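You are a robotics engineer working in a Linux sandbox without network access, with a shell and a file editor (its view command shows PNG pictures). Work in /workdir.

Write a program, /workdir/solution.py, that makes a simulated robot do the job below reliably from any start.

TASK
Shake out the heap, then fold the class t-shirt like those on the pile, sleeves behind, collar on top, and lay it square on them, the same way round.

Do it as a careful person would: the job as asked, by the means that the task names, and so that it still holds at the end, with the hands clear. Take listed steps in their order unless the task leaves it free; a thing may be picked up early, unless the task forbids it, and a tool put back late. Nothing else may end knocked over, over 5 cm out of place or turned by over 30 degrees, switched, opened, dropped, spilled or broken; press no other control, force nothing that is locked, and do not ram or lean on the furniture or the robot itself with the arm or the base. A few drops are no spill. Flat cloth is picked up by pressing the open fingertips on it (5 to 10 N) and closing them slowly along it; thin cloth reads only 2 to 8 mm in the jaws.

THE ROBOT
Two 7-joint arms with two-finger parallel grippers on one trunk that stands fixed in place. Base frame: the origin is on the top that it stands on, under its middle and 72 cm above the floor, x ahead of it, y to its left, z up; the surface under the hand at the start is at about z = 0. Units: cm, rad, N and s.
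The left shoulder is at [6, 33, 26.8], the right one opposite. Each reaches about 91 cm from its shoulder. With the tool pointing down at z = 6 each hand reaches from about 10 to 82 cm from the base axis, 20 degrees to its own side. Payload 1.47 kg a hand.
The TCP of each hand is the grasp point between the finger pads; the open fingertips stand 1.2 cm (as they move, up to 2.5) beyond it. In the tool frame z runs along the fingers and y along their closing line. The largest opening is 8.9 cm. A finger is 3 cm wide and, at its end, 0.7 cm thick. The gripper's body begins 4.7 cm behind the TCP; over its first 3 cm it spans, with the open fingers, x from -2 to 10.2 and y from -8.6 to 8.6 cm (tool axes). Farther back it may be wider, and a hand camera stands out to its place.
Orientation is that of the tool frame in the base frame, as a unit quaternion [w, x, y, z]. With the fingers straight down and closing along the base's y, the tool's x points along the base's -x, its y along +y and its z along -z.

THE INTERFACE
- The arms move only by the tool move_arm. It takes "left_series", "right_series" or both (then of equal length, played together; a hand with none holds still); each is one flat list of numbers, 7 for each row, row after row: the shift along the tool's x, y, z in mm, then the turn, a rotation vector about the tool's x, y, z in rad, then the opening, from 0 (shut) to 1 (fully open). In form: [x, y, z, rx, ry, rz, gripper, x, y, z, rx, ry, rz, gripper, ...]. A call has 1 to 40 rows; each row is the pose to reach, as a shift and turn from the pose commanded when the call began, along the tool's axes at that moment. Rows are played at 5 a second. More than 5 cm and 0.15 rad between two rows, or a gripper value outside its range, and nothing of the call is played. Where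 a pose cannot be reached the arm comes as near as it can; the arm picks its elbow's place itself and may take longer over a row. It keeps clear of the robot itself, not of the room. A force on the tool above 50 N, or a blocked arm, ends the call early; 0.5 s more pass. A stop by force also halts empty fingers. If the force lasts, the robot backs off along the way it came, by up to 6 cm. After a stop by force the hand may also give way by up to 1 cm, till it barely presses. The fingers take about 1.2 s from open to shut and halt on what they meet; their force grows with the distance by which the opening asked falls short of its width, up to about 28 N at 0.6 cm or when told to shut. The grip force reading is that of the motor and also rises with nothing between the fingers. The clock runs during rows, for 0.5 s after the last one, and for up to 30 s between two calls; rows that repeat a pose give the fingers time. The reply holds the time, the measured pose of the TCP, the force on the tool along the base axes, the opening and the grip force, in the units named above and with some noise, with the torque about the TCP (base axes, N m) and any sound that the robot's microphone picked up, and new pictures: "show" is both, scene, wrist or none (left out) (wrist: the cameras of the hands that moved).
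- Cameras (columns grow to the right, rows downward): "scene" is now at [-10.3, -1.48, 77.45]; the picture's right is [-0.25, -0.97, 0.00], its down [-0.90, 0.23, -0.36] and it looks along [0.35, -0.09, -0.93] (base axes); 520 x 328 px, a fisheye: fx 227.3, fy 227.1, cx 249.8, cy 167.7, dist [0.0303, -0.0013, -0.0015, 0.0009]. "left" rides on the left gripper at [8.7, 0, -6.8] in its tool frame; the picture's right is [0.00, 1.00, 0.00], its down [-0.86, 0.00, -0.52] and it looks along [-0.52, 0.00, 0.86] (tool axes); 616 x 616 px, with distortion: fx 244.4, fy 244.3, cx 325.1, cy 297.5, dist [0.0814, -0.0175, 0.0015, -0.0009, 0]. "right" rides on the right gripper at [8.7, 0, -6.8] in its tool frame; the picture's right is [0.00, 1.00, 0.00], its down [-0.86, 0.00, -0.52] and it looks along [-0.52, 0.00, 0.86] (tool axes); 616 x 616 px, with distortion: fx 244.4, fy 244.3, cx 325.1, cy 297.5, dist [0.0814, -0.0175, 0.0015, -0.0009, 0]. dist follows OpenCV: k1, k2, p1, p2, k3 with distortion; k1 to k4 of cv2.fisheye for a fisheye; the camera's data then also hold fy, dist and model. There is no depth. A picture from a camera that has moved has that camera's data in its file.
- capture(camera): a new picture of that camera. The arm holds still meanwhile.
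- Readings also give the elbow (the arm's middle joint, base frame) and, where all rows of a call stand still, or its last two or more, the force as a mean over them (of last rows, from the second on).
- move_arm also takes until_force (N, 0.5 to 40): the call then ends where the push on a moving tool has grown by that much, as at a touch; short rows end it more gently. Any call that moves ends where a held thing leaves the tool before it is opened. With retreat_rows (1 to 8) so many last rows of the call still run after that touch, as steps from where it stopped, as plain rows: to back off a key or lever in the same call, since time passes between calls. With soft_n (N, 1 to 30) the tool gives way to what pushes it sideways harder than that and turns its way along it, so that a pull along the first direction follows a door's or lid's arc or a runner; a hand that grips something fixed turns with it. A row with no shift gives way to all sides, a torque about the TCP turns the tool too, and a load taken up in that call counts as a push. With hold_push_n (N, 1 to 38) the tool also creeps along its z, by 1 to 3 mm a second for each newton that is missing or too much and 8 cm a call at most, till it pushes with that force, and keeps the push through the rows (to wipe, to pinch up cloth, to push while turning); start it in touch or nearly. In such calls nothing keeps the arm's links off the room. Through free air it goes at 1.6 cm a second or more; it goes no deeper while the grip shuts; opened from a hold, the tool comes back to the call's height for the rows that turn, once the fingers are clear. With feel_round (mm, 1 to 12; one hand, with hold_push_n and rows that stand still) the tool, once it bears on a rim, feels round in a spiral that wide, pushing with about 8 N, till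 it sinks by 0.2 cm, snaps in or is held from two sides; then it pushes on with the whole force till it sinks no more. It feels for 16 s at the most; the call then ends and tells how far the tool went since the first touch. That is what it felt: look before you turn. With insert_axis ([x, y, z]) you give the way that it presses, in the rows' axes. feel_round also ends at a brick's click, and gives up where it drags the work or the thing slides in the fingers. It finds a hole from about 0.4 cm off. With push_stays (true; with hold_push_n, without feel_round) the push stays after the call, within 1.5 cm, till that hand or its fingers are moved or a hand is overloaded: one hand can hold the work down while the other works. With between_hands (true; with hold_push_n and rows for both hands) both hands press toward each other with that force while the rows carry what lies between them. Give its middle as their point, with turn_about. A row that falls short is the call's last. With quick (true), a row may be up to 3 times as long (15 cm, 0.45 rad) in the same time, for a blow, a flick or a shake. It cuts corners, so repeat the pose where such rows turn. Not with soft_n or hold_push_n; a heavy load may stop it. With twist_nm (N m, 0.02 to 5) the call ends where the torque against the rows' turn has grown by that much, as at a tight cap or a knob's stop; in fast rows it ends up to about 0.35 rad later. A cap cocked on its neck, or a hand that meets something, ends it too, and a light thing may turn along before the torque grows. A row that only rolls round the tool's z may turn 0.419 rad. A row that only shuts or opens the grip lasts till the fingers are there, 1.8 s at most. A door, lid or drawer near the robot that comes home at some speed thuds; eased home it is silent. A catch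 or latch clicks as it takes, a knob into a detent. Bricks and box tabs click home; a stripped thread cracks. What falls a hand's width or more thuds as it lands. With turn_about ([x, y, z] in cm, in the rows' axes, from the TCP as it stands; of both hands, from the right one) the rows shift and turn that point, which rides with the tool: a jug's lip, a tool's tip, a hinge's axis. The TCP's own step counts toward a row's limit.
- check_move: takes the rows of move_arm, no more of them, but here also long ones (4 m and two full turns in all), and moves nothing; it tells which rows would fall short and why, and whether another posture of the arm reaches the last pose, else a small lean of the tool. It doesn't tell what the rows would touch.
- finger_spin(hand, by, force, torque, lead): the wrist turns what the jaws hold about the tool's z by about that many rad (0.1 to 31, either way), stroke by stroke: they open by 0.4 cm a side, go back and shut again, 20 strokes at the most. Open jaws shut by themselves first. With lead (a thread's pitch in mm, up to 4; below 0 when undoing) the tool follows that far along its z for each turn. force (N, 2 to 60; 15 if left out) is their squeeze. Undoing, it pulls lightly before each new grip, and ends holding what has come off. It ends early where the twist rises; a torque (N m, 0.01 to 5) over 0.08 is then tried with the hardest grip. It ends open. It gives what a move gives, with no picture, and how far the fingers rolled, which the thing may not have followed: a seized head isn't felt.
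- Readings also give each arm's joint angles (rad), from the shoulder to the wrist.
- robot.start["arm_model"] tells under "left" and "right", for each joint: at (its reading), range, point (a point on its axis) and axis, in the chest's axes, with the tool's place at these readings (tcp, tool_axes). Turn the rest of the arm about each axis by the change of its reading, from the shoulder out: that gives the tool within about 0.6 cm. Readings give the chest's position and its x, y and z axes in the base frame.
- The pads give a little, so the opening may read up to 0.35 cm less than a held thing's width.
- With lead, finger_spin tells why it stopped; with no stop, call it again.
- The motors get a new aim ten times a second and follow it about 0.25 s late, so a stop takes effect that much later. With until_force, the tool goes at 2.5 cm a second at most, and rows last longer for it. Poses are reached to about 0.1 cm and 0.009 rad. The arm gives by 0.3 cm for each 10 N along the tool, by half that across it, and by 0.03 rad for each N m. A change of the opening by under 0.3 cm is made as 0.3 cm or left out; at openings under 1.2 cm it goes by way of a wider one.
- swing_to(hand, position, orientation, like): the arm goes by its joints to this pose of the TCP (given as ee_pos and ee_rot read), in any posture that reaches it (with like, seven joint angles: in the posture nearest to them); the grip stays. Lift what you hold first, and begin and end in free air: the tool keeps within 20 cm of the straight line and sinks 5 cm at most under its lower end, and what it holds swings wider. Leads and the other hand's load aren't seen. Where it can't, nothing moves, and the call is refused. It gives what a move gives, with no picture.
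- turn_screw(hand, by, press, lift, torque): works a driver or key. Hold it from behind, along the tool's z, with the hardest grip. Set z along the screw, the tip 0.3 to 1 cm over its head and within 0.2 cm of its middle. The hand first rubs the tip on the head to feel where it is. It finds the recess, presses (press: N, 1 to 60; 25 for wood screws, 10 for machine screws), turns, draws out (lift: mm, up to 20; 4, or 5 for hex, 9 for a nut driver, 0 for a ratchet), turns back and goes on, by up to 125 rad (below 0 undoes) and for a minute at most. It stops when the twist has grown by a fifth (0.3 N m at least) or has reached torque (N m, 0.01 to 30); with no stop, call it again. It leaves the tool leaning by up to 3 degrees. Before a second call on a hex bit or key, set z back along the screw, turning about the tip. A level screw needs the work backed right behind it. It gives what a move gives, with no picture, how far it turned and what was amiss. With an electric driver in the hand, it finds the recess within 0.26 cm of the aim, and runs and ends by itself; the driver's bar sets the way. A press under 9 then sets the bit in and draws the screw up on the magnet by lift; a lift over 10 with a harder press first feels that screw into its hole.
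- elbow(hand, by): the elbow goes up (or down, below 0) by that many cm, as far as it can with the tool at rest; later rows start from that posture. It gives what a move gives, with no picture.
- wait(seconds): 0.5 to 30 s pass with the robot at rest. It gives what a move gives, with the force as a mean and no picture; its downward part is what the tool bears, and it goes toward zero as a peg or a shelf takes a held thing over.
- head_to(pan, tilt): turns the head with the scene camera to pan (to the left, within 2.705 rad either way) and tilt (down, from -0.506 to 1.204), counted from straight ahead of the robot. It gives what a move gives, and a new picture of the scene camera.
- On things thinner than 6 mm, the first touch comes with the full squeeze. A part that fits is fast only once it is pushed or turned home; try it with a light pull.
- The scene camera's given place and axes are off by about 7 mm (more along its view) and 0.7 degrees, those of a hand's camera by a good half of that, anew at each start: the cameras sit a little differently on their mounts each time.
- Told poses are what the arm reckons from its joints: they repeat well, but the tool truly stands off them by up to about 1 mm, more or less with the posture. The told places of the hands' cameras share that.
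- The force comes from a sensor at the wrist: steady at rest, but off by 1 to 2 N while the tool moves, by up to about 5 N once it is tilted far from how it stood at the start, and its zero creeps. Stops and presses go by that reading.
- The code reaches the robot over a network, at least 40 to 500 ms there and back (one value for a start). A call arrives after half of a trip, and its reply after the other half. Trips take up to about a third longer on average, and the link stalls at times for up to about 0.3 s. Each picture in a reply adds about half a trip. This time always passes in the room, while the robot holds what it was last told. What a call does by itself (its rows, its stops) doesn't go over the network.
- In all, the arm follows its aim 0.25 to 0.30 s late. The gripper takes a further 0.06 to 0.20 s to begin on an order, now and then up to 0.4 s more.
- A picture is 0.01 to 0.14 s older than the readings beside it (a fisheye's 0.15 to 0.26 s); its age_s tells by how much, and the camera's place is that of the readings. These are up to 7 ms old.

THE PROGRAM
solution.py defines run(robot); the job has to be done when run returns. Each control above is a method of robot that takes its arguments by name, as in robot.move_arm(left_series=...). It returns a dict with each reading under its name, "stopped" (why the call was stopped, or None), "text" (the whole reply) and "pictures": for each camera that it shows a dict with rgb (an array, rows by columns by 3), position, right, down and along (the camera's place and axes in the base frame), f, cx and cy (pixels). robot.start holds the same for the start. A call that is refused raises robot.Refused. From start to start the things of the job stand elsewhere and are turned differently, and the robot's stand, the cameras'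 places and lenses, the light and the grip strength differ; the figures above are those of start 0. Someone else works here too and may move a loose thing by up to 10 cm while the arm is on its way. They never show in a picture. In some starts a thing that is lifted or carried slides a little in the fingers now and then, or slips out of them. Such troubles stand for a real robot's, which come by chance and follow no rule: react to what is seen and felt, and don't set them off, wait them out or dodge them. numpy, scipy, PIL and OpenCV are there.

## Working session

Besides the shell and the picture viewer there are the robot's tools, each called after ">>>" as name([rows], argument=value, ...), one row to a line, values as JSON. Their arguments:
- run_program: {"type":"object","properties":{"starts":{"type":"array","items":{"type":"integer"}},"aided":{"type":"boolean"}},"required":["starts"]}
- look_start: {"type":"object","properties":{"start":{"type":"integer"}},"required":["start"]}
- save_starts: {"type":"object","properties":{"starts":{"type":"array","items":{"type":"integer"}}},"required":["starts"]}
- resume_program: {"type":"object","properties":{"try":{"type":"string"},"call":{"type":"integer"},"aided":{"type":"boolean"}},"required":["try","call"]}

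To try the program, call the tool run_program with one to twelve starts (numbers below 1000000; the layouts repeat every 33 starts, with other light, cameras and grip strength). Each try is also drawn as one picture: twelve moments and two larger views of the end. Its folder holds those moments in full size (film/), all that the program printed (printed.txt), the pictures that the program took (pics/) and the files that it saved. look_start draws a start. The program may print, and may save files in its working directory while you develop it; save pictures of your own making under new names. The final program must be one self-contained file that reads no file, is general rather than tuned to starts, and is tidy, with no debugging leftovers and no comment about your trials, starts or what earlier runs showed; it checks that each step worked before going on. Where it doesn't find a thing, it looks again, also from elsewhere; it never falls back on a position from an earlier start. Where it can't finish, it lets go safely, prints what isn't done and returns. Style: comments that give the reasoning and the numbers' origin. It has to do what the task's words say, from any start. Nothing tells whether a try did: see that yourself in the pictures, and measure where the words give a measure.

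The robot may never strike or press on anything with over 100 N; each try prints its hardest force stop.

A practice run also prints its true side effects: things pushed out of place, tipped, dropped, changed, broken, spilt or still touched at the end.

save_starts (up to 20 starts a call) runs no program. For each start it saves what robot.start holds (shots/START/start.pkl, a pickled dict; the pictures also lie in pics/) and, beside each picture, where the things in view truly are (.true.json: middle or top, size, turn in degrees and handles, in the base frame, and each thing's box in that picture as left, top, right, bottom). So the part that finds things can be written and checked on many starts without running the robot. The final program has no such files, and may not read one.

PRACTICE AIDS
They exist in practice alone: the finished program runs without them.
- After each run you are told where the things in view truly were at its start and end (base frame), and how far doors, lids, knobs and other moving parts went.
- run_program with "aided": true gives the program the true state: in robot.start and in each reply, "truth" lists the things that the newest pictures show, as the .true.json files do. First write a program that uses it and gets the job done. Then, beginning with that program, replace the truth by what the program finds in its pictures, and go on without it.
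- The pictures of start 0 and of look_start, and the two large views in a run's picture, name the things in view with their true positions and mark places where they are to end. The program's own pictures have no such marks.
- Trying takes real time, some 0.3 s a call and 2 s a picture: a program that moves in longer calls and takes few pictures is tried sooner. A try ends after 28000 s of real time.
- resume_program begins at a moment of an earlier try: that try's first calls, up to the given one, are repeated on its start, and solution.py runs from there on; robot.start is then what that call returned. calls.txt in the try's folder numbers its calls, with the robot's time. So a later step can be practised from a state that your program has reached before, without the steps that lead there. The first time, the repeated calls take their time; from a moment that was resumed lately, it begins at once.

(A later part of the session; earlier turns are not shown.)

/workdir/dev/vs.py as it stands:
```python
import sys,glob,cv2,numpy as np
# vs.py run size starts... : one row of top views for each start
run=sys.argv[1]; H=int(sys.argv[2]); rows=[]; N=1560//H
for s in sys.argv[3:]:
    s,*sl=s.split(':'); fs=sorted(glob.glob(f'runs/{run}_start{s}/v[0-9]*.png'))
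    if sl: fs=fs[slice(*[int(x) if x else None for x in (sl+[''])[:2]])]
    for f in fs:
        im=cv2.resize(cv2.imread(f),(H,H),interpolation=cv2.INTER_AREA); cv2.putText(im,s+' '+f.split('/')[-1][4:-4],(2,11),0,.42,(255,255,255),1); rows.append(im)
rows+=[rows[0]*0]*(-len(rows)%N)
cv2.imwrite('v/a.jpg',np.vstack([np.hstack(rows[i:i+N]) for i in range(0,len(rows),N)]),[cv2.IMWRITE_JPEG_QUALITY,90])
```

View /workdir/v/a.jpg

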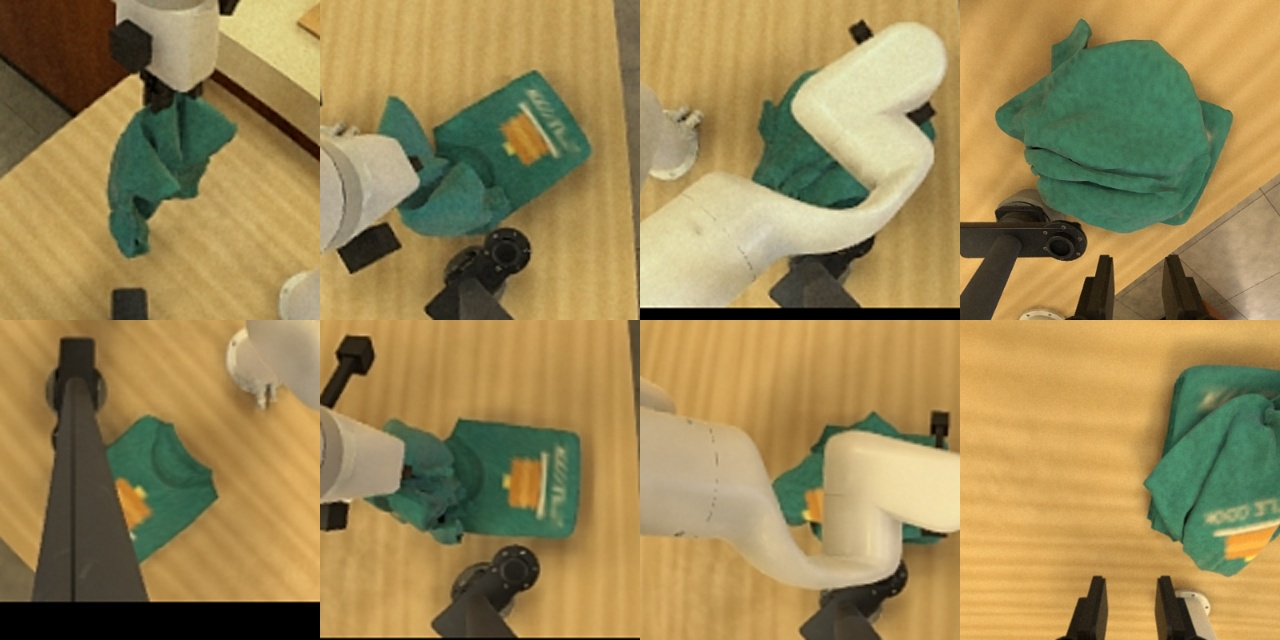

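```bash
cd /workdir; python3 dev/vs.py 009 260 1:1 4:1 6:1 9:1; for s in 1 4 6 9 10 12 13 15; do echo $s $(grep -B0 'move<draw_out\|pinch<take_corner \|pinch<take_corners\|stopped in' runs/009_start$s/log.txt | sed 's/ q[-0-9.,]*//g; s/ F-*[0-9]*//g; s/\[.*\]//; s/pinch<take_//; s/move<//' | cut -c1-75 | tr '\n' ';'); done | cut -c1-700
```

```text
1 19 corner L 29.5,37.6,46.1 w2.96 R 19.6,9.8,3.6 w0.61 ;--;22 draw_out L 29.5,37.6,46.2 w2.96 R 46.8,-13.4,14.9 w0.4 ;--;26 corner L 35.0,0.1,2.9 w0.45 R 46.9,-13.5,14.9 w0.35 ;--;28 spread L 9.8,-9.6,43.0 w0.4 R 34.1,-25.3,43.0 w0.4 stopped in row 2 (ri;--;37 travel<_travelled L 24.1,12.5,4.3 w2.96 R 38.2,-18.4,4.4 w2.96 stopped ;--;<run_path>.Setback: stopped in row 13 (right hand): the arm was blocked (fo;
4 21 corner L 22.3,13.8,3.0 w0.6 R 29.6,-37.8,45.8 w2.95 ;--;24 draw_out L -6.4,18.3,15.0 w0.55 R 29.6,-37.8,45.8 w2.95 ;--;28 corner L -6.4,18.3,15.0 w0.55 R 22.0,16.9,2.8 w0.33 ;--;38 corners L 34.6,-3.6,2.7 w0.33 R 3.9,13.3,3.0 w0.0 ;
6 19 corner L 29.4,37.8,46.0 w2.96 R 19.3,19.2,3.0 w0.64 ;--;22 draw_out L 29.4,37.8,46.0 w2.96 R 45.6,-3.0,14.9 w0.6 ;--;26 corner L 18.8,-16.0,2.9 w0.48 R 45.5,-3.0,14.9 w0.6 ;--;28 spread L 4.9,-7.1,42.9 w0.44 R 39.3,-22.6,43.0 w0.64 stopped in row 2 (;--;38 corners L 19.3,-15.8,2.7 w0.33 R 49.7,1.3,3.4 w0.36 ;
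9 23 corner L 29.8,37.7,45.9 w2.97 R 16.4,15.6,3.6 w0.49 ;--;26 draw_out L 29.8,37.6,45.8 w2.97 R 43.1,-17.7,14.9 w0.41 ;--;30 corner L 27.2,-9.6,2.9 w0.24 R 43.1,-17.6,14.9 w0.41 ;--;32 spread L 10.0,-9.0,42.9 w0.24 R 37.2,-23.0,43.0 w0.41 stopped in row 2 ;--;42 corners L 22.5,10.2,2.8 w0.35 R 25.8,-13.3,2.7 w0.35 ;--;44 spread L 9.3,-8.6,42.9 w0.35 R 37.8,-23.4,42.8 w0.35 stopped in row 2 (;--;54 corners L 22.2,13.4,2.8 w0.41 R 32.5,-23.6,3.1 w0.43 ;--;66 corners L 21.4,-6.4,2.7 w0.24 R 56.5,-4.1,3.0 w0.84 ;
10 25 corner L 29.4,37.8,45.9 w2.95 R 16.2,2.1,2.9 w0.67 ;--;28 draw_out L 29.4,37.8,45.9 w2.95 R 5.1,-14.8,15.0 w0.55 ;--;32 corner L 31.7,3.1,2.8 w0.53 R 5.1,-14.8,15.0 w0.55 ;
12 21 corner L 29.6,37.8,46.2 w3.04 R 19.1,18.7,2.9 w0.37 ;--;24 draw_out L 29.6,37.8,46.1 w3.04 R 32.1,-24.2,14.9 w0.37 ;--;28 corner L 24.5,4.8,2.8 w0.25 R 32.1,-24.2,15.0 w0.37 ;--;30 spread L 30.6,20.8,43.1 w0.25 R 47.0,-15.5,43.0 w0.37 stopped in row 2 ;
13 19 corner L 29.4,37.9,46.0 w3.04 R 33.9,16.5,3.4 w0.28 ;--;22 draw_out L 29.4,37.9,46.0 w3.04 R 48.7,-10.7,15.1 w0.25 ;--;26 corner L 27.6,-5.1,2.7 w0.37 R 48.6,-10.7,15.1 w0.25 ;--;38 corners L 16.2,-13.6,2.8 w0.28 R 53.1,-7.5,2.8 w0.56 ;--;40 spread L 6.9,-5.0,43.0 w0.28 R 41.9,-25.2,43.0 w0.47 stopped in row 1 (;
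15 21 corner L 29.6,37.8,46.1 w2.96 R 15.3,16.5,3.0 w0.6 ;--;24 draw_out L 29.6,37.7,46.0 w2.96 R 49.4,-7.5,15.0 w0.6 ;--;28 corner L 22.3,-4.5,2.9 w0.32 R 49.4,-7.6,15.0 w0.6 ;--;30 spread L 7.1,-7.0,43.0 w0.28 R 39.8,-23.8,43.0 w0.56 stopped in row 2 (;--;40 corners L 51.0,-1.2,3.2 w0.84 R 21.8,-16.8,2.7 w0.28 ;--;42 spread L 6.4,-6.6,43.0 w0.48 R 40.6,-24.2,42.8 w0.28 stopped in row 1 (;
```

View /workdir/v/a.jpg

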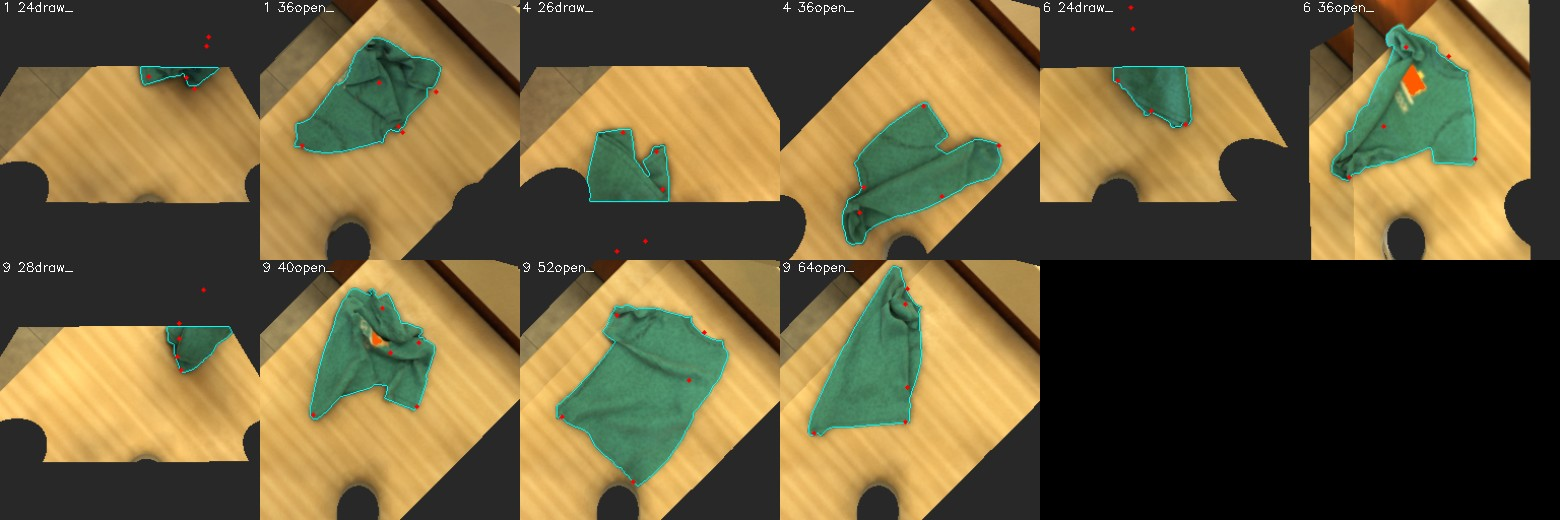

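```bash
cd /workdir && wc -l src/*.py dev/*.py && cat src/a_base.py src/b_sight.py
```

```text
  168 src/a_base.py
   95 src/b_sight.py
  219 src/c_room.py
  164 src/d_hands.py
  128 src/e_eyes.py
  194 src/f_open.py
   52 src/g_lay.py
   64 dev/base0.py
   23 dev/cam.py
   73 dev/dbg.py
   75 dev/e7.py
   45 dev/e8.py
   72 dev/e9.py
   34 dev/kin.py
   58 dev/mock.py
    9 dev/mont.py
   33 dev/pl.py
   18 dev/sheet.py
   14 dev/t1.py
   24 dev/t2.py
   25 dev/t3.py
   11 dev/t4.py
    6 dev/t5.py
   15 dev/top.py
   12 dev/tops.py
   10 dev/vs.py
 1641 total
import numpy as np
import cv2
from scipy import ndimage, optimize
from scipy.spatial.transform import Rotation

UP = np.array([0.0, 0.0, 1.0])
HANDS = ("left", "right")
OTHER = {"left": "right", "right": "left"}
SHOULDER = {"left": np.array([6.0, 33.0, 26.8]), "right": np.array([6.0, -33.0, 26.8])}
MAX_OPENING = 8.9


def unit(v):
    v = np.asarray(v, float)
    return v / (np.linalg.norm(v, axis=-1, keepdims=True) + 1e-12)


def wrap(angle):
    return (angle + np.pi) % (2 * np.pi) - np.pi


def heading(v):
    v = np.asarray(v, float)
    return np.arctan2(v[..., 1], v[..., 0])


def along(angle):
    return np.stack([np.cos(angle), np.sin(angle)], -1)


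def left_of(v):
    v = np.asarray(v, float)
    return np.stack([-v[..., 1], v[..., 0]], -1)


def at_height(xy, z):
    xy = np.asarray(xy, float)[..., :2]
    return np.concatenate([xy, np.broadcast_to(np.asarray(z, float)[..., None], xy.shape[:-1] + (1,))], -1)


# ---------------------------------------------------------------- cameras

def project(pic, points):
    """Pixels of base-frame points, and whether the picture shows them."""
    d = np.asarray(points, float) - pic["position"]
    x, y, z = d @ pic["right"], d @ pic["down"], d @ pic["along"]
    k = pic["dist"]
    if pic["model"] == "fisheye":
        r = np.hypot(x, y) + 1e-9
        angle = np.arctan2(r, z)
        bent = angle * np.polyval([k[3], k[2], k[1], k[0], 1.0], angle ** 2)
        u, v = x / r * bent, y / r * bent
        seen = angle < 1.05  # the lens goes black a little beyond this
    else:
        a, b = x / np.maximum(z, 1e-3), y / np.maximum(z, 1e-3)
        r2 = a * a + b * b
        gain = np.polyval([k[4], k[1], k[0], 1.0], r2)
        u = a * gain + 2 * k[2] * a * b + k[3] * (r2 + 2 * a * a)
        v = b * gain + k[2] * (r2 + 2 * b * b) + 2 * k[3] * a * b
        seen = (z > 0.1) & (r2 < 3.2)  # the picture's corners; beyond, the polynomial turns back
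    px = np.stack([pic["f"] * u + pic["cx"], pic["fy"] * v + pic["cy"]], -1)
    rows, cols = pic["rgb"].shape[:2]
    seen &= (px[..., 0] > 1) & (px[..., 0] < cols - 2) & (px[..., 1] > 1) & (px[..., 1] < rows - 2)
    return px, seen


# ---------------------------------------------------------------- moving

def tool_axes(camera_heading, lean=(0.0, 0.0)):
    """Fingers down, the camera's side toward a heading; then the fingertips swung out by lean (rad)."""
    c, s = np.cos(camera_heading), np.sin(camera_heading)
    upright = np.array([[c, s, 0.0], [s, -c, 0.0], [0.0, 0.0, -1.0]])
    return Rotation.from_rotvec([lean[1], -lean[0], 0.0]).as_matrix() @ upright


def bearing(hand, p):
    return heading(np.asarray(p, float)[..., :2] - SHOULDER[hand][:2])


class Pose:
    """A hand's place, the heading of its camera side, its lean and its opening in cm."""

    def __init__(self, p, turn, lean=(0.0, 0.0), opening=0.0):
        self.p, self.turn = np.array(p, float), float(turn)
        self.lean, self.opening = np.array(lean, float), float(opening)

    def but(self, **changes):
        return Pose(**{**vars(self), **changes})

    def shifted(self, by):
        return self.but(p=self.p + by)

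    def toward(self, other, t):
        return Pose(**{k: v + (vars(other)[k] - v) * t for k, v in vars(self).items()})

    def axes(self):
        return tool_axes(self.turn, self.lean)


class Arms:
    """Moves the hands through poses given in the base frame."""

    def __init__(self, robot):
        self.robot, self.now = robot, robot.start
        self.asked = {h: self.now[h + "_grip_width"] for h in HANDS}

    def call(self, name, **arguments):
        self.now = getattr(self.robot, name)(**arguments)
        return self.now

    def width(self, hand):
        return self.now[hand + "_grip_width"]

    def measured(self, hand):
        w, x, y, z = self.now[hand + "_ee_rot"]
        return np.array(self.now[hand + "_ee_pos"], float), Rotation.from_quat([x, y, z, w]).as_matrix()

    def pose(self, hand):
        p, axes = self.measured(hand)
        lean = unit(axes[:2, 2]) * np.arccos(np.clip(-axes[2, 2], -1, 1))
        upright = Rotation.from_rotvec([-lean[1], lean[0], 0.0]).as_matrix() @ axes
        # The last joint reads zero with the camera facing away from the shoulder; it tells which
        # of the headings a full turn apart the wrist is really at.
        roll = self.now[hand + "_joint angles"][6] * (1 if hand == "left" else -1)
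        guess = bearing(hand, p) + roll
        return Pose(p, guess + wrap(heading(upright[:, 0]) - guess), lean, self.asked[hand])

    def go(self, step=4.8, rest=0, **arguments):
        """left, right: a Pose or a list of them, played together, at most step cm a row."""
        ways = {h: arguments.pop(h) for h in HANDS if h in arguments}
        ways = {h: [self.pose(h)] + (w if isinstance(w, list) else [w]) for h, w in ways.items()}
        legs = max(len(w) for w in ways.values())
        ways = {h: w + w[-1:] * (legs - len(w)) for h, w in ways.items()}
        most_turn = 0.42 if arguments.get("quick") else 0.14
        rows = {h: [] for h in ways}
        for i in range(1, legs):
            count = 1
            for w in ways.values():
                a, b = w[i - 1], w[i]
                swing = np.hypot(b.turn - a.turn, np.linalg.norm(b.lean - a.lean))
                count = max(count, np.linalg.norm(b.p - a.p) / step, swing / most_turn)
            count = int(np.ceil(count - 0.01))
            for h, w in ways.items():
                rows[h] += [w[i - 1].toward(w[i], (k + 1) / count) for k in range(count)]
        return self.play({h: r + r[-1:] * rest for h, r in rows.items()}, **arguments)

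    def play(self, rows, show=None, **options):
        """Sends rows as they are; False where the robot stopped."""
        total = len(next(iter(rows.values())))
        for first in range(0, total, 40):
            series = {}
            for hand, poses in rows.items():
                p, axes = self.measured(hand)
                numbers = []
                for pose in poses[first:first + 40]:
                    numbers += [*(10 * axes.T @ (pose.p - p)),
                                *Rotation.from_matrix(axes.T @ pose.axes()).as_rotvec(),
                                np.clip(pose.opening / MAX_OPENING, 0, 1)]
                    self.asked[hand] = pose.opening
                series[hand + "_series"] = [round(float(n), 4) for n in numbers]
            if show and first + 40 >= total:
                series["show"] = show
            if self.call("move_arm", **series, **options)["stopped"]:
                return False
        return True

    def picture(self, camera):
        return self.robot.capture(camera=camera)["pictures"][camera]


# ---------------------------------------------------------------- seeing from above

class Grid:
    """Square cells on the table's plane; arrays over it are indexed [x, y]."""

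    def __init__(self, middle, half, cell):
        self.cell, self.corner = cell, np.asarray(middle, float)[:2] - half
        steps = np.arange(0, 2 * half, cell)
        self.xy = self.corner + np.stack(np.meshgrid(steps, steps, indexing="ij"), -1)

    def read(self, array, xy, outside=0.0):
        """The array's values at places, interpolated."""
        index = np.moveaxis((np.asarray(xy, float)[..., :2] - self.corner) / self.cell, -1, 0)
        flat = ndimage.map_coordinates(array.astype(np.float32), index.reshape(2, -1), order=1, cval=outside)
        return flat.reshape(index.shape[1:])


def log_colours(pic, points):
    """log(R/G), log(B/G) and log(G) where the points show; the ratios hardly change with the light."""
    px, seen = project(pic, points)
    px = np.where(seen[..., None], px, 0).astype(np.float32)
    smooth = cv2.GaussianBlur(pic["rgb"].astype(np.float32), (0, 0), 0.7)
    r, g, b = np.moveaxis(np.log(cv2.remap(smooth, px[..., 0], px[..., 1], cv2.INTER_LINEAR) + 3), -1, 0)
    return np.stack([r - g, b - g, g], -1), seen


def behind(eye, points, balls):
    """Which points the balls (x, y, z, radius) hide from the eye."""
    rays = unit(points - eye).astype(np.float32)
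    hidden = np.zeros(rays.shape[:-1], bool)
    for ball in balls:
        distance = np.linalg.norm(ball[:3] - eye)
        if distance > ball[3]:
            hidden |= rays @ ((ball[:3] - eye) / distance) > np.sqrt(1 - (ball[3] / distance) ** 2)
    return hidden


class View:
    """The cloth around a place as seen from above, put together from pictures."""

    def __init__(self, sights, middle, height=0.5, half=34.0, cell=0.25):
        """sights: (picture, balls that stand in its way), the best first."""
        self.grid = Grid(middle, half, cell)
        points = at_height(self.grid.xy, height)
        self.colours, self.seen = np.zeros(points.shape, np.float32), np.zeros(points.shape[:2], bool)
        for pic, balls in sights:
            colours, seen = log_colours(pic, points)
            seen &= ~behind(pic["position"], points, balls) & ~self.seen
            if pic["model"] != "fisheye":
                # The fingertips reach up to 25 rows below the middle of a hand camera's picture.
                seen &= project(pic, points)[0][..., 1] < pic["cy"] + 20
            self.colours[seen] = colours[seen]
            self.seen |= seen
        self.teal = self.seen & is_cloth(self.colours)

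    def pieces(self, allowed=True):
        """The pieces of cloth larger than a palm, their prints included."""
        labels, _ = ndimage.label(ndimage.binary_opening(self.teal & allowed))
        large = [k for k, cells in enumerate(np.bincount(labels.ravel())) if k and cells * self.grid.cell ** 2 > 60]
        return [ndimage.binary_fill_holes((labels == k) | (self.orange() & hull(labels == k))) for k in large]

    def orange(self):
        """The print is redder and much less blue than the table's wood."""
        wood = np.median(self.colours[self.seen & ~self.teal & ndimage.binary_dilation(self.teal, iterations=24)], 0)
        off = self.colours - wood
        return ndimage.binary_opening(self.seen & (off[..., 0] > 0.1) & (off[..., 1] < -0.2) & (off[..., 2] > -0.65))

    def area(self, mask):
        return np.count_nonzero(mask) * self.grid.cell ** 2


def hull(mask):
    filled = np.zeros(mask.shape, np.uint8)
    if mask.any():
        cv2.fillConvexPoly(filled, cv2.convexHull(cv2.findNonZero(mask.astype(np.uint8))), 1)
    return filled > 0


def corner(points, outward):
    """The cloth's last point in a direction, and the way out through it."""
    depth = points @ unit(outward)
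    tip = points[depth > depth.max() - 0.4].mean(0)
    return tip, unit(tip - points[np.linalg.norm(points - tip, axis=1) < 4].mean(0))


def farthest(points, place):
    return corner(points, points[np.argmax(np.linalg.norm(points - place[:2], axis=1))] - place[:2])


def box(points):
    """Middle, heading of the long side, length and width of the least rectangle round points."""
    middle, sides, degrees = cv2.minAreaRect(points.astype(np.float32))
    return np.array(middle), np.radians(degrees + 90 * (sides[1] > sides[0])), max(sides), min(sides)
```

```bash
cd /workdir && cat src/c_room.py src/d_hands.py
```

```text
# ---------------------------------------------------------------- the robot's bulk

# From the arm model: shoulder to elbow, elbow to wrist, and the wrist's place from the TCP.
UPPER_ARM, FOREARM, WRIST_ABOVE, WRIST_INWARD = 29.8, 35.1, 24.7, 7.6
# Balls (ahead on the camera's side, sideways, up, radius) that cover fingers, body, camera and flange.
HAND_BALLS = np.array([[0, 0, 1, 2.6], [0, 4.6, 7.5, 3.4], [0, -4.6, 7.5, 3.4], [7.5, 0, 7.5, 3.6],
                       [0, 3, 13, 4.2], [0, -3, 13, 4.2], [5, 0, 12, 3.4], [0, 0, 19, 5.0], [0, 0, 25, 5.2]])
# The head stands on a post, a bar along x some 10 cm up, and a thin mast that leans back.
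MAST_BALLS = np.array([[0, 0, 3, 4.8]] + [[x, 0, 9.5, 3.3] for x in (-8.5, -4, 0, 4.6)]
                      + [[-1 - 0.22 * (z - 11.5), 0, z, 2.4] for z in range(14, 72, 4)] + [[-16, 0, 79, 9]])


def arm_balls(hand, p, turn):
    """Balls over an arm with its elbow up and its fingers down at p; p and turn may be arrays."""
    p, shoulder = np.asarray(p, float), SHOULDER[hand]
    turn = np.broadcast_to(turn, p.shape[:-1])
    ahead = at_height(along(turn), 0)[..., None, :]
    aside = at_height(left_of(along(turn)), 0)[..., None, :]
    on_hand = p[..., None, :] + ahead * HAND_BALLS[:, :1] + aside * HAND_BALLS[:, 1:2] + UP * HAND_BALLS[:, 2:3]
    outward = at_height(along(bearing(hand, p)), 0)
    wrist = p + UP * WRIST_ABOVE - outward * WRIST_INWARD
    run, rise = np.sum((wrist - shoulder) * outward, -1), wrist[..., 2] - shoulder[2]
    span = np.hypot(run, rise)
    bend = np.arccos(np.clip((UPPER_ARM ** 2 + span ** 2 - FOREARM ** 2) / (2 * UPPER_ARM * span + 1e-9), -1, 1))
    slope = (np.arctan2(rise, run) + bend)[..., None]
    elbow = shoulder + UPPER_ARM * (outward * np.cos(slope) + UP * np.sin(slope))
    links = [wrist + (elbow - wrist) * t for t in (0, 0.25, 0.5, 0.75, 1)]
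    links += [elbow + (shoulder - elbow) * t for t in (0.33, 0.67, 1)]
    links += [np.broadcast_to(at_height(shoulder, z), p.shape) for z in (17, 9, 2)]
    radii = np.concatenate([HAND_BALLS[:, 3], [5.5, 5.5, 6, 6, 7, 7, 8, 8, 6.5, 6.5, 6.5]])
    middles = np.concatenate([on_hand, np.stack(links, -2)], -2)
    return np.concatenate([middles, np.broadcast_to(radii[:, None], middles.shape[:-1] + (1,))], -1)


def gap(balls, others):
    """The least distance between two sets of balls."""
    a, b = balls[..., :, None, :].astype(np.float32), others[..., None, :, :].astype(np.float32)
    return (np.linalg.norm(a[..., :3] - b[..., :3], axis=-1) - a[..., 3] - b[..., 3]).min((-1, -2))


def reach_left(hand, p):
    """How far p lies inside the space that the hand reaches with its fingers down."""
    p = np.asarray(p, float)
    radius = np.linalg.norm(p[..., :2] - SHOULDER[hand][:2], axis=-1)
    span = np.hypot(radius - WRIST_INWARD, p[..., 2] + WRIST_ABOVE - SHOULDER[hand][2])
    inward = bearing(hand, p) * (1 if hand == "right" else -1)
    # The wrist keeps 2.5 cm short of a stretched arm; near its own base the elbow folds no further;
    # the first joint ends at 3.05 rad, and the arm gets behind the robot on the mast's side only.
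    return np.minimum.reduce([UPPER_ARM + FOREARM - 2.5 - span, radius - np.interp(p[..., 2], [2, 15], [18, 15]),
                              (2.95 - inward) * radius, (1.6 + inward) * radius])


# ---------------------------------------------------------------- the table

def is_cloth(colours):
    """The shirts are teal, with far less red than green; wood, robot and print have more."""
    return colours[..., 0] < -0.25


class Table:
    """The table's top as a rectangle, and which of its sides have something higher beside them."""

    OVERHANG = 3.0  # a counter's slab may stand out over the table by about 2 cm

    def __init__(self, views):
        """views: (picture of the head camera, balls of the robot as it stood)."""
        grid = Grid((0, 0), 110, 1.0)
        points = at_height(grid.xy, 0)
        # The robot stands on the table, so the strips beside its mast show the table's colour.
        sample = (np.abs(grid.xy[..., 0]) < 12) & (np.abs(np.abs(grid.xy[..., 1]) - 15) < 6)
        wood, shown, bright = (np.zeros(sample.shape) for _ in range(3))
        for pic, balls in views:
            colours, seen = log_colours(pic, points)
            seen &= ~behind(pic["position"], points, balls) & ~ndimage.binary_dilation(is_cloth(colours), iterations=3)
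            if np.count_nonzero(sample & seen) < 30:
                continue
            off = colours - np.median(colours[sample & seen], 0)
            wood += seen & np.all(np.abs(off) < [0.07, 0.1, 0.45], -1)
            bright += seen & (off[..., 2] > -0.2)
            shown += seen
        known = shown > 0
        labels, _ = ndimage.label(ndimage.binary_opening(wood > 0.4 * shown, np.ones((3, 3))))
        places, is_top = grid.xy[known], (np.isin(labels, labels[sample]) & (labels > 0))[known]
        angle = max(np.arange(0, np.pi / 2, 0.05), key=lambda a: self.fit(places[::5], is_top[::5], a)[0])
        angle = max(angle + np.arange(-0.04, 0.045, 0.008), key=lambda a: self.fit(places, is_top, a)[0])
        self.normals = along(angle + np.arange(4) * np.pi / 2)
        self.limits = self.fit(places, is_top, angle)[1]
        self.walls = []
        beyond = places @ self.normals.T - self.limits
        for side in range(4):
            abreast, out = np.delete(beyond, side, 1).max(1) < -3, beyond[:, side]
            # Floor and cupboard fronts are dark. A higher top is bright, and from the head it
            # appears some 15 cm farther out than it stands.
            band = abreast & (out > 12) & (out < 30)
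            if band.any() and np.mean(bright[known][band] > 0) > 0.7:
                self.walls.append(side)
                # Only a narrow dark gap parts it from the table, and its colour may be much the same.
                for back in np.arange(-10, 0, 0.5):
                    strip = abreast & (np.abs(out - back) < 0.5)
                    if np.count_nonzero(strip) > 15 and is_top[strip].mean() < 0.55:
                        self.limits[side] += back
                        break

    @staticmethod
    def fit(places, is_top, angle):
        """The sides, one after the other, go where they take in most table and least else."""
        out = places @ along(angle + np.arange(4) * np.pi / 2).T
        votes, limits = np.where(is_top, 1.0, -1.0), np.full(4, 28.0)
        for side in list(range(4)) * 2:
            inside = np.all(np.delete(out - limits, side, 1) < 0, 1)
            sums = np.cumsum(np.histogram(out[inside, side], np.arange(0, 150, 0.5), weights=votes[inside])[0])
            limits[side] = 0.5 * (np.argmax(sums) + 1)
        return votes[np.all(out < limits, 1)].sum(), limits

    def inside(self, xy):
        """Distance to the nearest edge, below zero off the table."""
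        return (self.limits - np.asarray(xy)[..., :2] @ self.normals.T).min(-1)

    def from_walls(self, xy):
        distances = self.limits - self.OVERHANG - np.asarray(xy)[..., :2] @ self.normals.T
        return distances[..., self.walls].min(-1, initial=99.0)


# ---------------------------------------------------------------- finding room

class Frame:
    """A place and heading on the table, or arrays of them; local points are (ahead, to the left, up)."""

    def __init__(self, origin, angle):
        self.origin, self.angle = np.asarray(origin, float)[..., :2], np.asarray(angle, float)

    def __getitem__(self, which):
        return Frame(self.origin[which], self.angle[which])

    def place(self, local):
        local = np.asarray(local, float)
        spread = (...,) + (None,) * (local.ndim - 1) + (slice(None),)
        ahead = along(self.angle)[spread]
        xy = self.origin[spread] + ahead * local[..., :1] + left_of(ahead) * local[..., 1:2]
        return xy if local.shape[-1] == 2 else at_height(xy, local[..., 2])

    def local(self, xy):
        off, ahead = np.asarray(xy, float)[..., :2] - self.origin, along(self.angle)
        return np.stack([off @ ahead, off @ left_of(ahead)], -1)


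class Room:
    """Margins in cm: above zero, a hand or a piece of cloth has room where it is to go."""

    def __init__(self, table):
        self.table, self.pile = table, None

    def for_arm(self, hand, p, turn, balls):
        radius, bottom = balls[..., 3], balls[..., 2] - balls[..., 3]
        # Over a wall the edge is free from 22 cm up; farther in, things may stand up to 42 cm.
        wall = self.table.from_walls(balls) - radius + np.interp(bottom, [20, 24, 34, 40, 44], [0, 10, 15, 16, 60])
        on_hand = balls[..., :len(HAND_BALLS), :]
        return np.minimum.reduce([wall[..., :-4].min(-1), gap(balls[..., :-4, :], MAST_BALLS),
                                  gap(on_hand, balls[..., -4:, :]) + 1, reach_left(hand, p),
                                  (2.85 - np.abs(turn - bearing(hand, p))) * 20])  # the last joint's range

    def for_arms(self, ways, turns):
        """ways, turns: {hand: array}, of equal shape."""
        balls = {h: arm_balls(h, ways[h], turns[h]) for h in ways}
        margins = [self.for_arm(h, ways[h], turns[h], balls[h]) for h in ways]
        if len(ways) == 2:
            margins.append(gap(balls["left"], balls["right"]))
        else:
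            (hand,) = ways
            margins.append(gap(balls[hand], np.array([[*SHOULDER[OTHER[hand]][:2], z, 9] for z in (5, 17, 29)])))
        return np.minimum.reduce(margins)

    def for_cloth(self, xy):
        """Cloth stays on the table, off the robot's feet and off the pile."""
        from_foot = np.hypot(xy[..., 0] - np.clip(xy[..., 0], -7.5, 3.5), xy[..., 1]) - 4.5
        margins = [self.table.inside(xy) + 1, self.table.from_walls(xy) + Table.OVERHANG - 1,
                   np.minimum(from_foot, 4 * from_foot)]  # the foot is narrow, but cloth cannot pass through it
        margins += [np.linalg.norm(xy - SHOULDER[h][:2], axis=-1) - 7 for h in HANDS]
        if self.pile is not None:
            margins.append(np.linalg.norm(xy - self.pile, axis=-1) - 16)
        return np.minimum.reduce(margins)

    def for_stage(self, frames, options):
        """The best margin among options, each {hand: (local way, heading of the camera in the frame)}."""
        margins = []
        for option in options:
            ways = {h: frames.place(way) for h, (way, _) in option.items()}
            turns = {}
            for h, (_, turn) in option.items():
                facing = bearing(h, ways[h]).mean(-1, keepdims=True)
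                turns[h] = facing + wrap(frames.angle[..., None] + turn - facing)
            margins.append(self.for_arms(ways, turns).min(-1))
        return np.array(margins)

    def best_frame(self, cloth, stages, middle, within, enough=3.0, cost=None):
        """Where a piece of work has most room: cloth's local outline and the stages of the hands."""
        def rate(frames):
            penalty = cost(frames) if cost else np.zeros(len(frames.angle))
            margin = np.minimum(self.for_cloth(frames.place(cloth)).min(-1) + 1, enough)
            for options in stages:
                keep = np.argsort(penalty - margin, kind="stable")[:1500]
                keep = keep[margin[keep] > margin.max() - 8]
                frames, penalty = frames[keep], penalty[keep]
                margin = np.minimum(margin[keep], self.for_stage(frames, options).max(0))
            order = np.argsort(penalty - margin, kind="stable")
            return frames[order], margin[order]

        def spread(middles, angles, shifts, turns):
            off = np.stack(np.meshgrid(shifts, shifts, turns, indexing="ij"), -1).reshape(-1, 3)
            angles = (angles[:, None] + off[:, 2]).ravel()
            return Frame((middles[:, None] + off[:, :2]).reshape(-1, 2) - Frame((0, 0), angles).place(heart), angles)

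        heart = np.mean(cloth, 0)
        frames, _ = rate(spread(np.array([middle[:2]], float), np.zeros(1),
                                np.arange(-within, within + 1, 4.0), np.arange(0, 2 * np.pi, np.pi / 12)))
        frames, margin = rate(spread(frames[:8].place(heart), frames.angle[:8], [-1.4, 0, 1.4], [-0.1, -0.05, 0, 0.05, 0.1]))
        return frames[0], float(margin[0])


# ---------------------------------------------------------------- the hands at work

TOUCH = 2.8  # height of the TCP over what the nearly shut fingertips rest on
PINCH_SPAN = 3.0
QUARTERS = np.arange(4) * np.pi / 2


class Setback(Exception):
    """A step has not worked; the job goes on from what is then seen."""


class Hands(Arms):
    def __init__(self, robot):
        super().__init__(robot)
        self.room, self.holding = None, set()

    def balls(self, hand):
        pose = self.pose(hand)
        return arm_balls(hand, pose.p, pose.turn)

    def move(self, **arguments):
        """Like go, and makes sure that the hands arrived and still hold what they held."""
        went = self.go(**arguments)
        self.check_grips()
        if not went and "until_force" not in arguments:
            raise Setback(self.now["stopped"])
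        for hand in HANDS if went else ():
            goal = arguments.get(hand)
            goal = goal[-1] if isinstance(goal, list) else goal
            if goal and "until_force" not in arguments and np.linalg.norm(self.measured(hand)[0] - goal.p) > 2:
                raise Setback(f"the {hand} hand fell short of where it was sent")

    def check_grips(self):
        lost = {h for h in self.holding if self.width(h) < 0.08}  # one layer reads 0.2 cm
        self.holding -= lost
        if lost:
            raise Setback(f"the cloth is not in the {' and '.join(sorted(lost))} hand")

    def margin(self, poses, finer=1):
        """poses: {hand: list of Pose}, played together; each step between them is tried at finer places."""
        def fill(values):
            values = np.array(values)
            steps = np.linspace(values[:-1], values[1:], finer, endpoint=False, axis=1)
            return np.concatenate([steps.reshape(-1, *values.shape[1:]), values[-1:]])

        return self.room.for_arms({h: fill([q.p for q in way]) for h, way in poses.items()},
                                  {h: fill([q.turn for q in way]) for h, way in poses.items()})

    def facing(self, hand, p, turn):
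        """The heading as the wrist would take it at p."""
        return bearing(hand, p) + wrap(turn - bearing(hand, p))

    def choose(self, options, costs=None, enough=2.5):
        """Of options, each {hand: list of Pose}, the one with room that rolls the wrists least, and its room."""
        now = {h: self.pose(h) for h in HANDS}
        rooms, scores = [], []
        for option in options:
            count = len(next(iter(option.values())))
            margins = np.minimum(self.margin({**{h: [now[h]] * count for h in self.holding}, **option}, 3), enough)
            rooms.append(margins.min())
            scores.append(margins.min() + margins.mean() - 0.2 * sum(abs(w[0].turn - now[h].turn) for h, w in option.items()))
        best = np.argmax(np.subtract(scores, costs or 0))
        return options[best], rooms[best]

    def parked(self, hand):
        """Folded up beside its own shoulder, on the side where the hand is now."""
        side = 1 if hand == "left" else -1
        angle = side * (0.2 if abs(bearing(hand, self.pose(hand).p)) < np.pi / 2 else -2.8)
        return Pose(at_height(SHOULDER[hand][:2] + 24 * along(angle), 46), angle, opening=PINCH_SPAN)

    @staticmethod
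    def route(hand, start, goal, height, level=0.0, tucked=None):
        """Corners of a way up to height, across at level and down, as (bearing, radius, z, roll, opening)."""
        def polar(pose):
            angle = bearing(hand, pose.p)
            return np.array([angle, np.linalg.norm(pose.p[:2] - SHOULDER[hand][:2]), pose.p[2],
                             pose.turn - angle, pose.opening])

        keys = np.array([polar(start)] * 4 + [polar(goal)] * 4)
        keys[1:7, 2] = np.maximum(keys[1:7, 2], height)
        keys[3:5, 2] = np.maximum(keys[3:5, 2], level)
        if tucked:  # so the hand passes between its own pedestal and the mast
            keys[2:6, 1], keys[2:6, 2] = tucked, np.maximum(keys[2:6, 2], 32)
        # The farther out, the lower the hand must be held.
        highest = 2 + np.sqrt(np.maximum(60 ** 2 - (keys[1:7, 1] - WRIST_INWARD) ** 2, 150))
        keys[1:7, 2] = np.minimum(keys[1:7, 2], highest)
        return keys

    @staticmethod
    def rows_through(routes):
        rows = {h: [] for h in routes}
        for leg in range(7):
            steps = [k[leg + 1] - k[leg] for k in routes.values()]
            radius = max(k[leg:leg + 2, 1].max() for k in routes.values())
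            count = max(max(np.linalg.norm([s[0] * radius, s[1], s[2]]) / 5, abs(s[0] + s[3]) / 0.3,
                            abs(s[0]) / 0.25, abs(s[3]) / 0.35) for s in steps)
            count = int(np.ceil(count - 0.02))
            for (h, keys), step in zip(routes.items(), steps):
                for k in range(count):
                    angle, r, z, roll, opening = keys[leg] + step * (k + 1) / count
                    rows[h].append(Pose(at_height(SHOULDER[h][:2] + r * along(angle), z), angle + roll, opening=opening))
        return rows

    def ways_to(self, goals, height):
        """Rows of both hands, the most direct first: low or high, wide or tucked in, together or in turn."""
        now = {h: self.pose(h) for h in HANDS}
        tucks = [dict.fromkeys(hands, radius) for radius in (21.0, 17.5) for hands in (HANDS[:1], HANDS[1:], HANDS)]
        for level, tucked in [(0, {}), (24, {})] + [(z, tuck) for z in (32, 44) for tuck in [{}] + tucks]:
            routes = {h: self.route(h, now[h], goals[h], height, level, tucked.get(h)) for h in goals}
            for order in [[tuple(goals)]] + ([[(h,), (OTHER[h],)] for h in HANDS] if len(goals) == 2 else []):
                rows = {h: [now[h]] for h in HANDS}
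                for group in order:
                    part = self.rows_through({h: routes[h] for h in group})
                    for h in HANDS:
                        rows[h] += part.get(h, rows[h][-1:] * len(part[group[0]]))
                yield rows

    def travel(self, height=10.0, **goals):
        """Takes hands to poses by a way that has room; an empty hand with nothing to do is parked."""
        for idle in set(HANDS) - set(goals) - self.holding:
            if np.linalg.norm(self.parked(idle).p - self.pose(idle).p) > 1:
                goals[idle] = self.parked(idle)
        if not goals:
            return
        best, room = None, -np.inf
        for rows in self.ways_to(goals, height):
            margins = self.margin(rows)
            if margins.min() > room + 0.3:
                best, room = rows, margins.min()
            if room > min(margins[0], margins[-1], 2.0) - 0.5:  # no way has more room than its ends
                break
        else:
            if room < -1.5:
                raise Setback("there is no room for the hands to pass")
        went = self.play({h: best[h][1:] + [goals[h]] for h in goals}, quick=True)
        self.check_grips()
        if not went or any(np.linalg.norm(self.measured(h)[0] - goals[h].p) > 2 for h in goals):
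            raise Setback(self.now["stopped"] or "a hand fell short of where it was sent")

    def pinch(self, poses, span=PINCH_SPAN):
        """Presses the open fingertips on the cloth with 7 N and closes them slowly along it."""
        self.travel(**{h: q.but(p=q.p + 0.3 * UP, opening=span) for h, q in poses.items()})
        openings = [span, span] + list(np.arange(span - 0.7, 0.8, -0.7)) + [0.0]
        self.play({h: [self.pose(h).but(opening=o) for o in openings] for h in poses}, hold_push_n=7)
        self.holding |= set(poses)
        self.check_grips()

    def let_go(self, *hands, rise=9.0):
        ways = {}
        for hand in hands:
            pose = self.pose(hand).but(opening=PINCH_SPAN)
            ways[hand] = [pose, pose.shifted(rise * UP)]
        self.holding -= set(hands)
        if ways:
            self.move(**ways)

    def shake(self, direction):
        """Three jerks of 7 cm to each side, each with a drop of 4 cm."""
        off = [s * 7 * at_height(direction, 0) - dip * UP for s, dip in ((1, 0), (-1, 4), (1, 0), (-1, 4), (1, 0))]
        rows = {h: [self.pose(h).shifted(o) for o in off] + [self.pose(h)] * 2 for h in self.holding}
        self.play(rows, quick=True)
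        self.check_grips()
```

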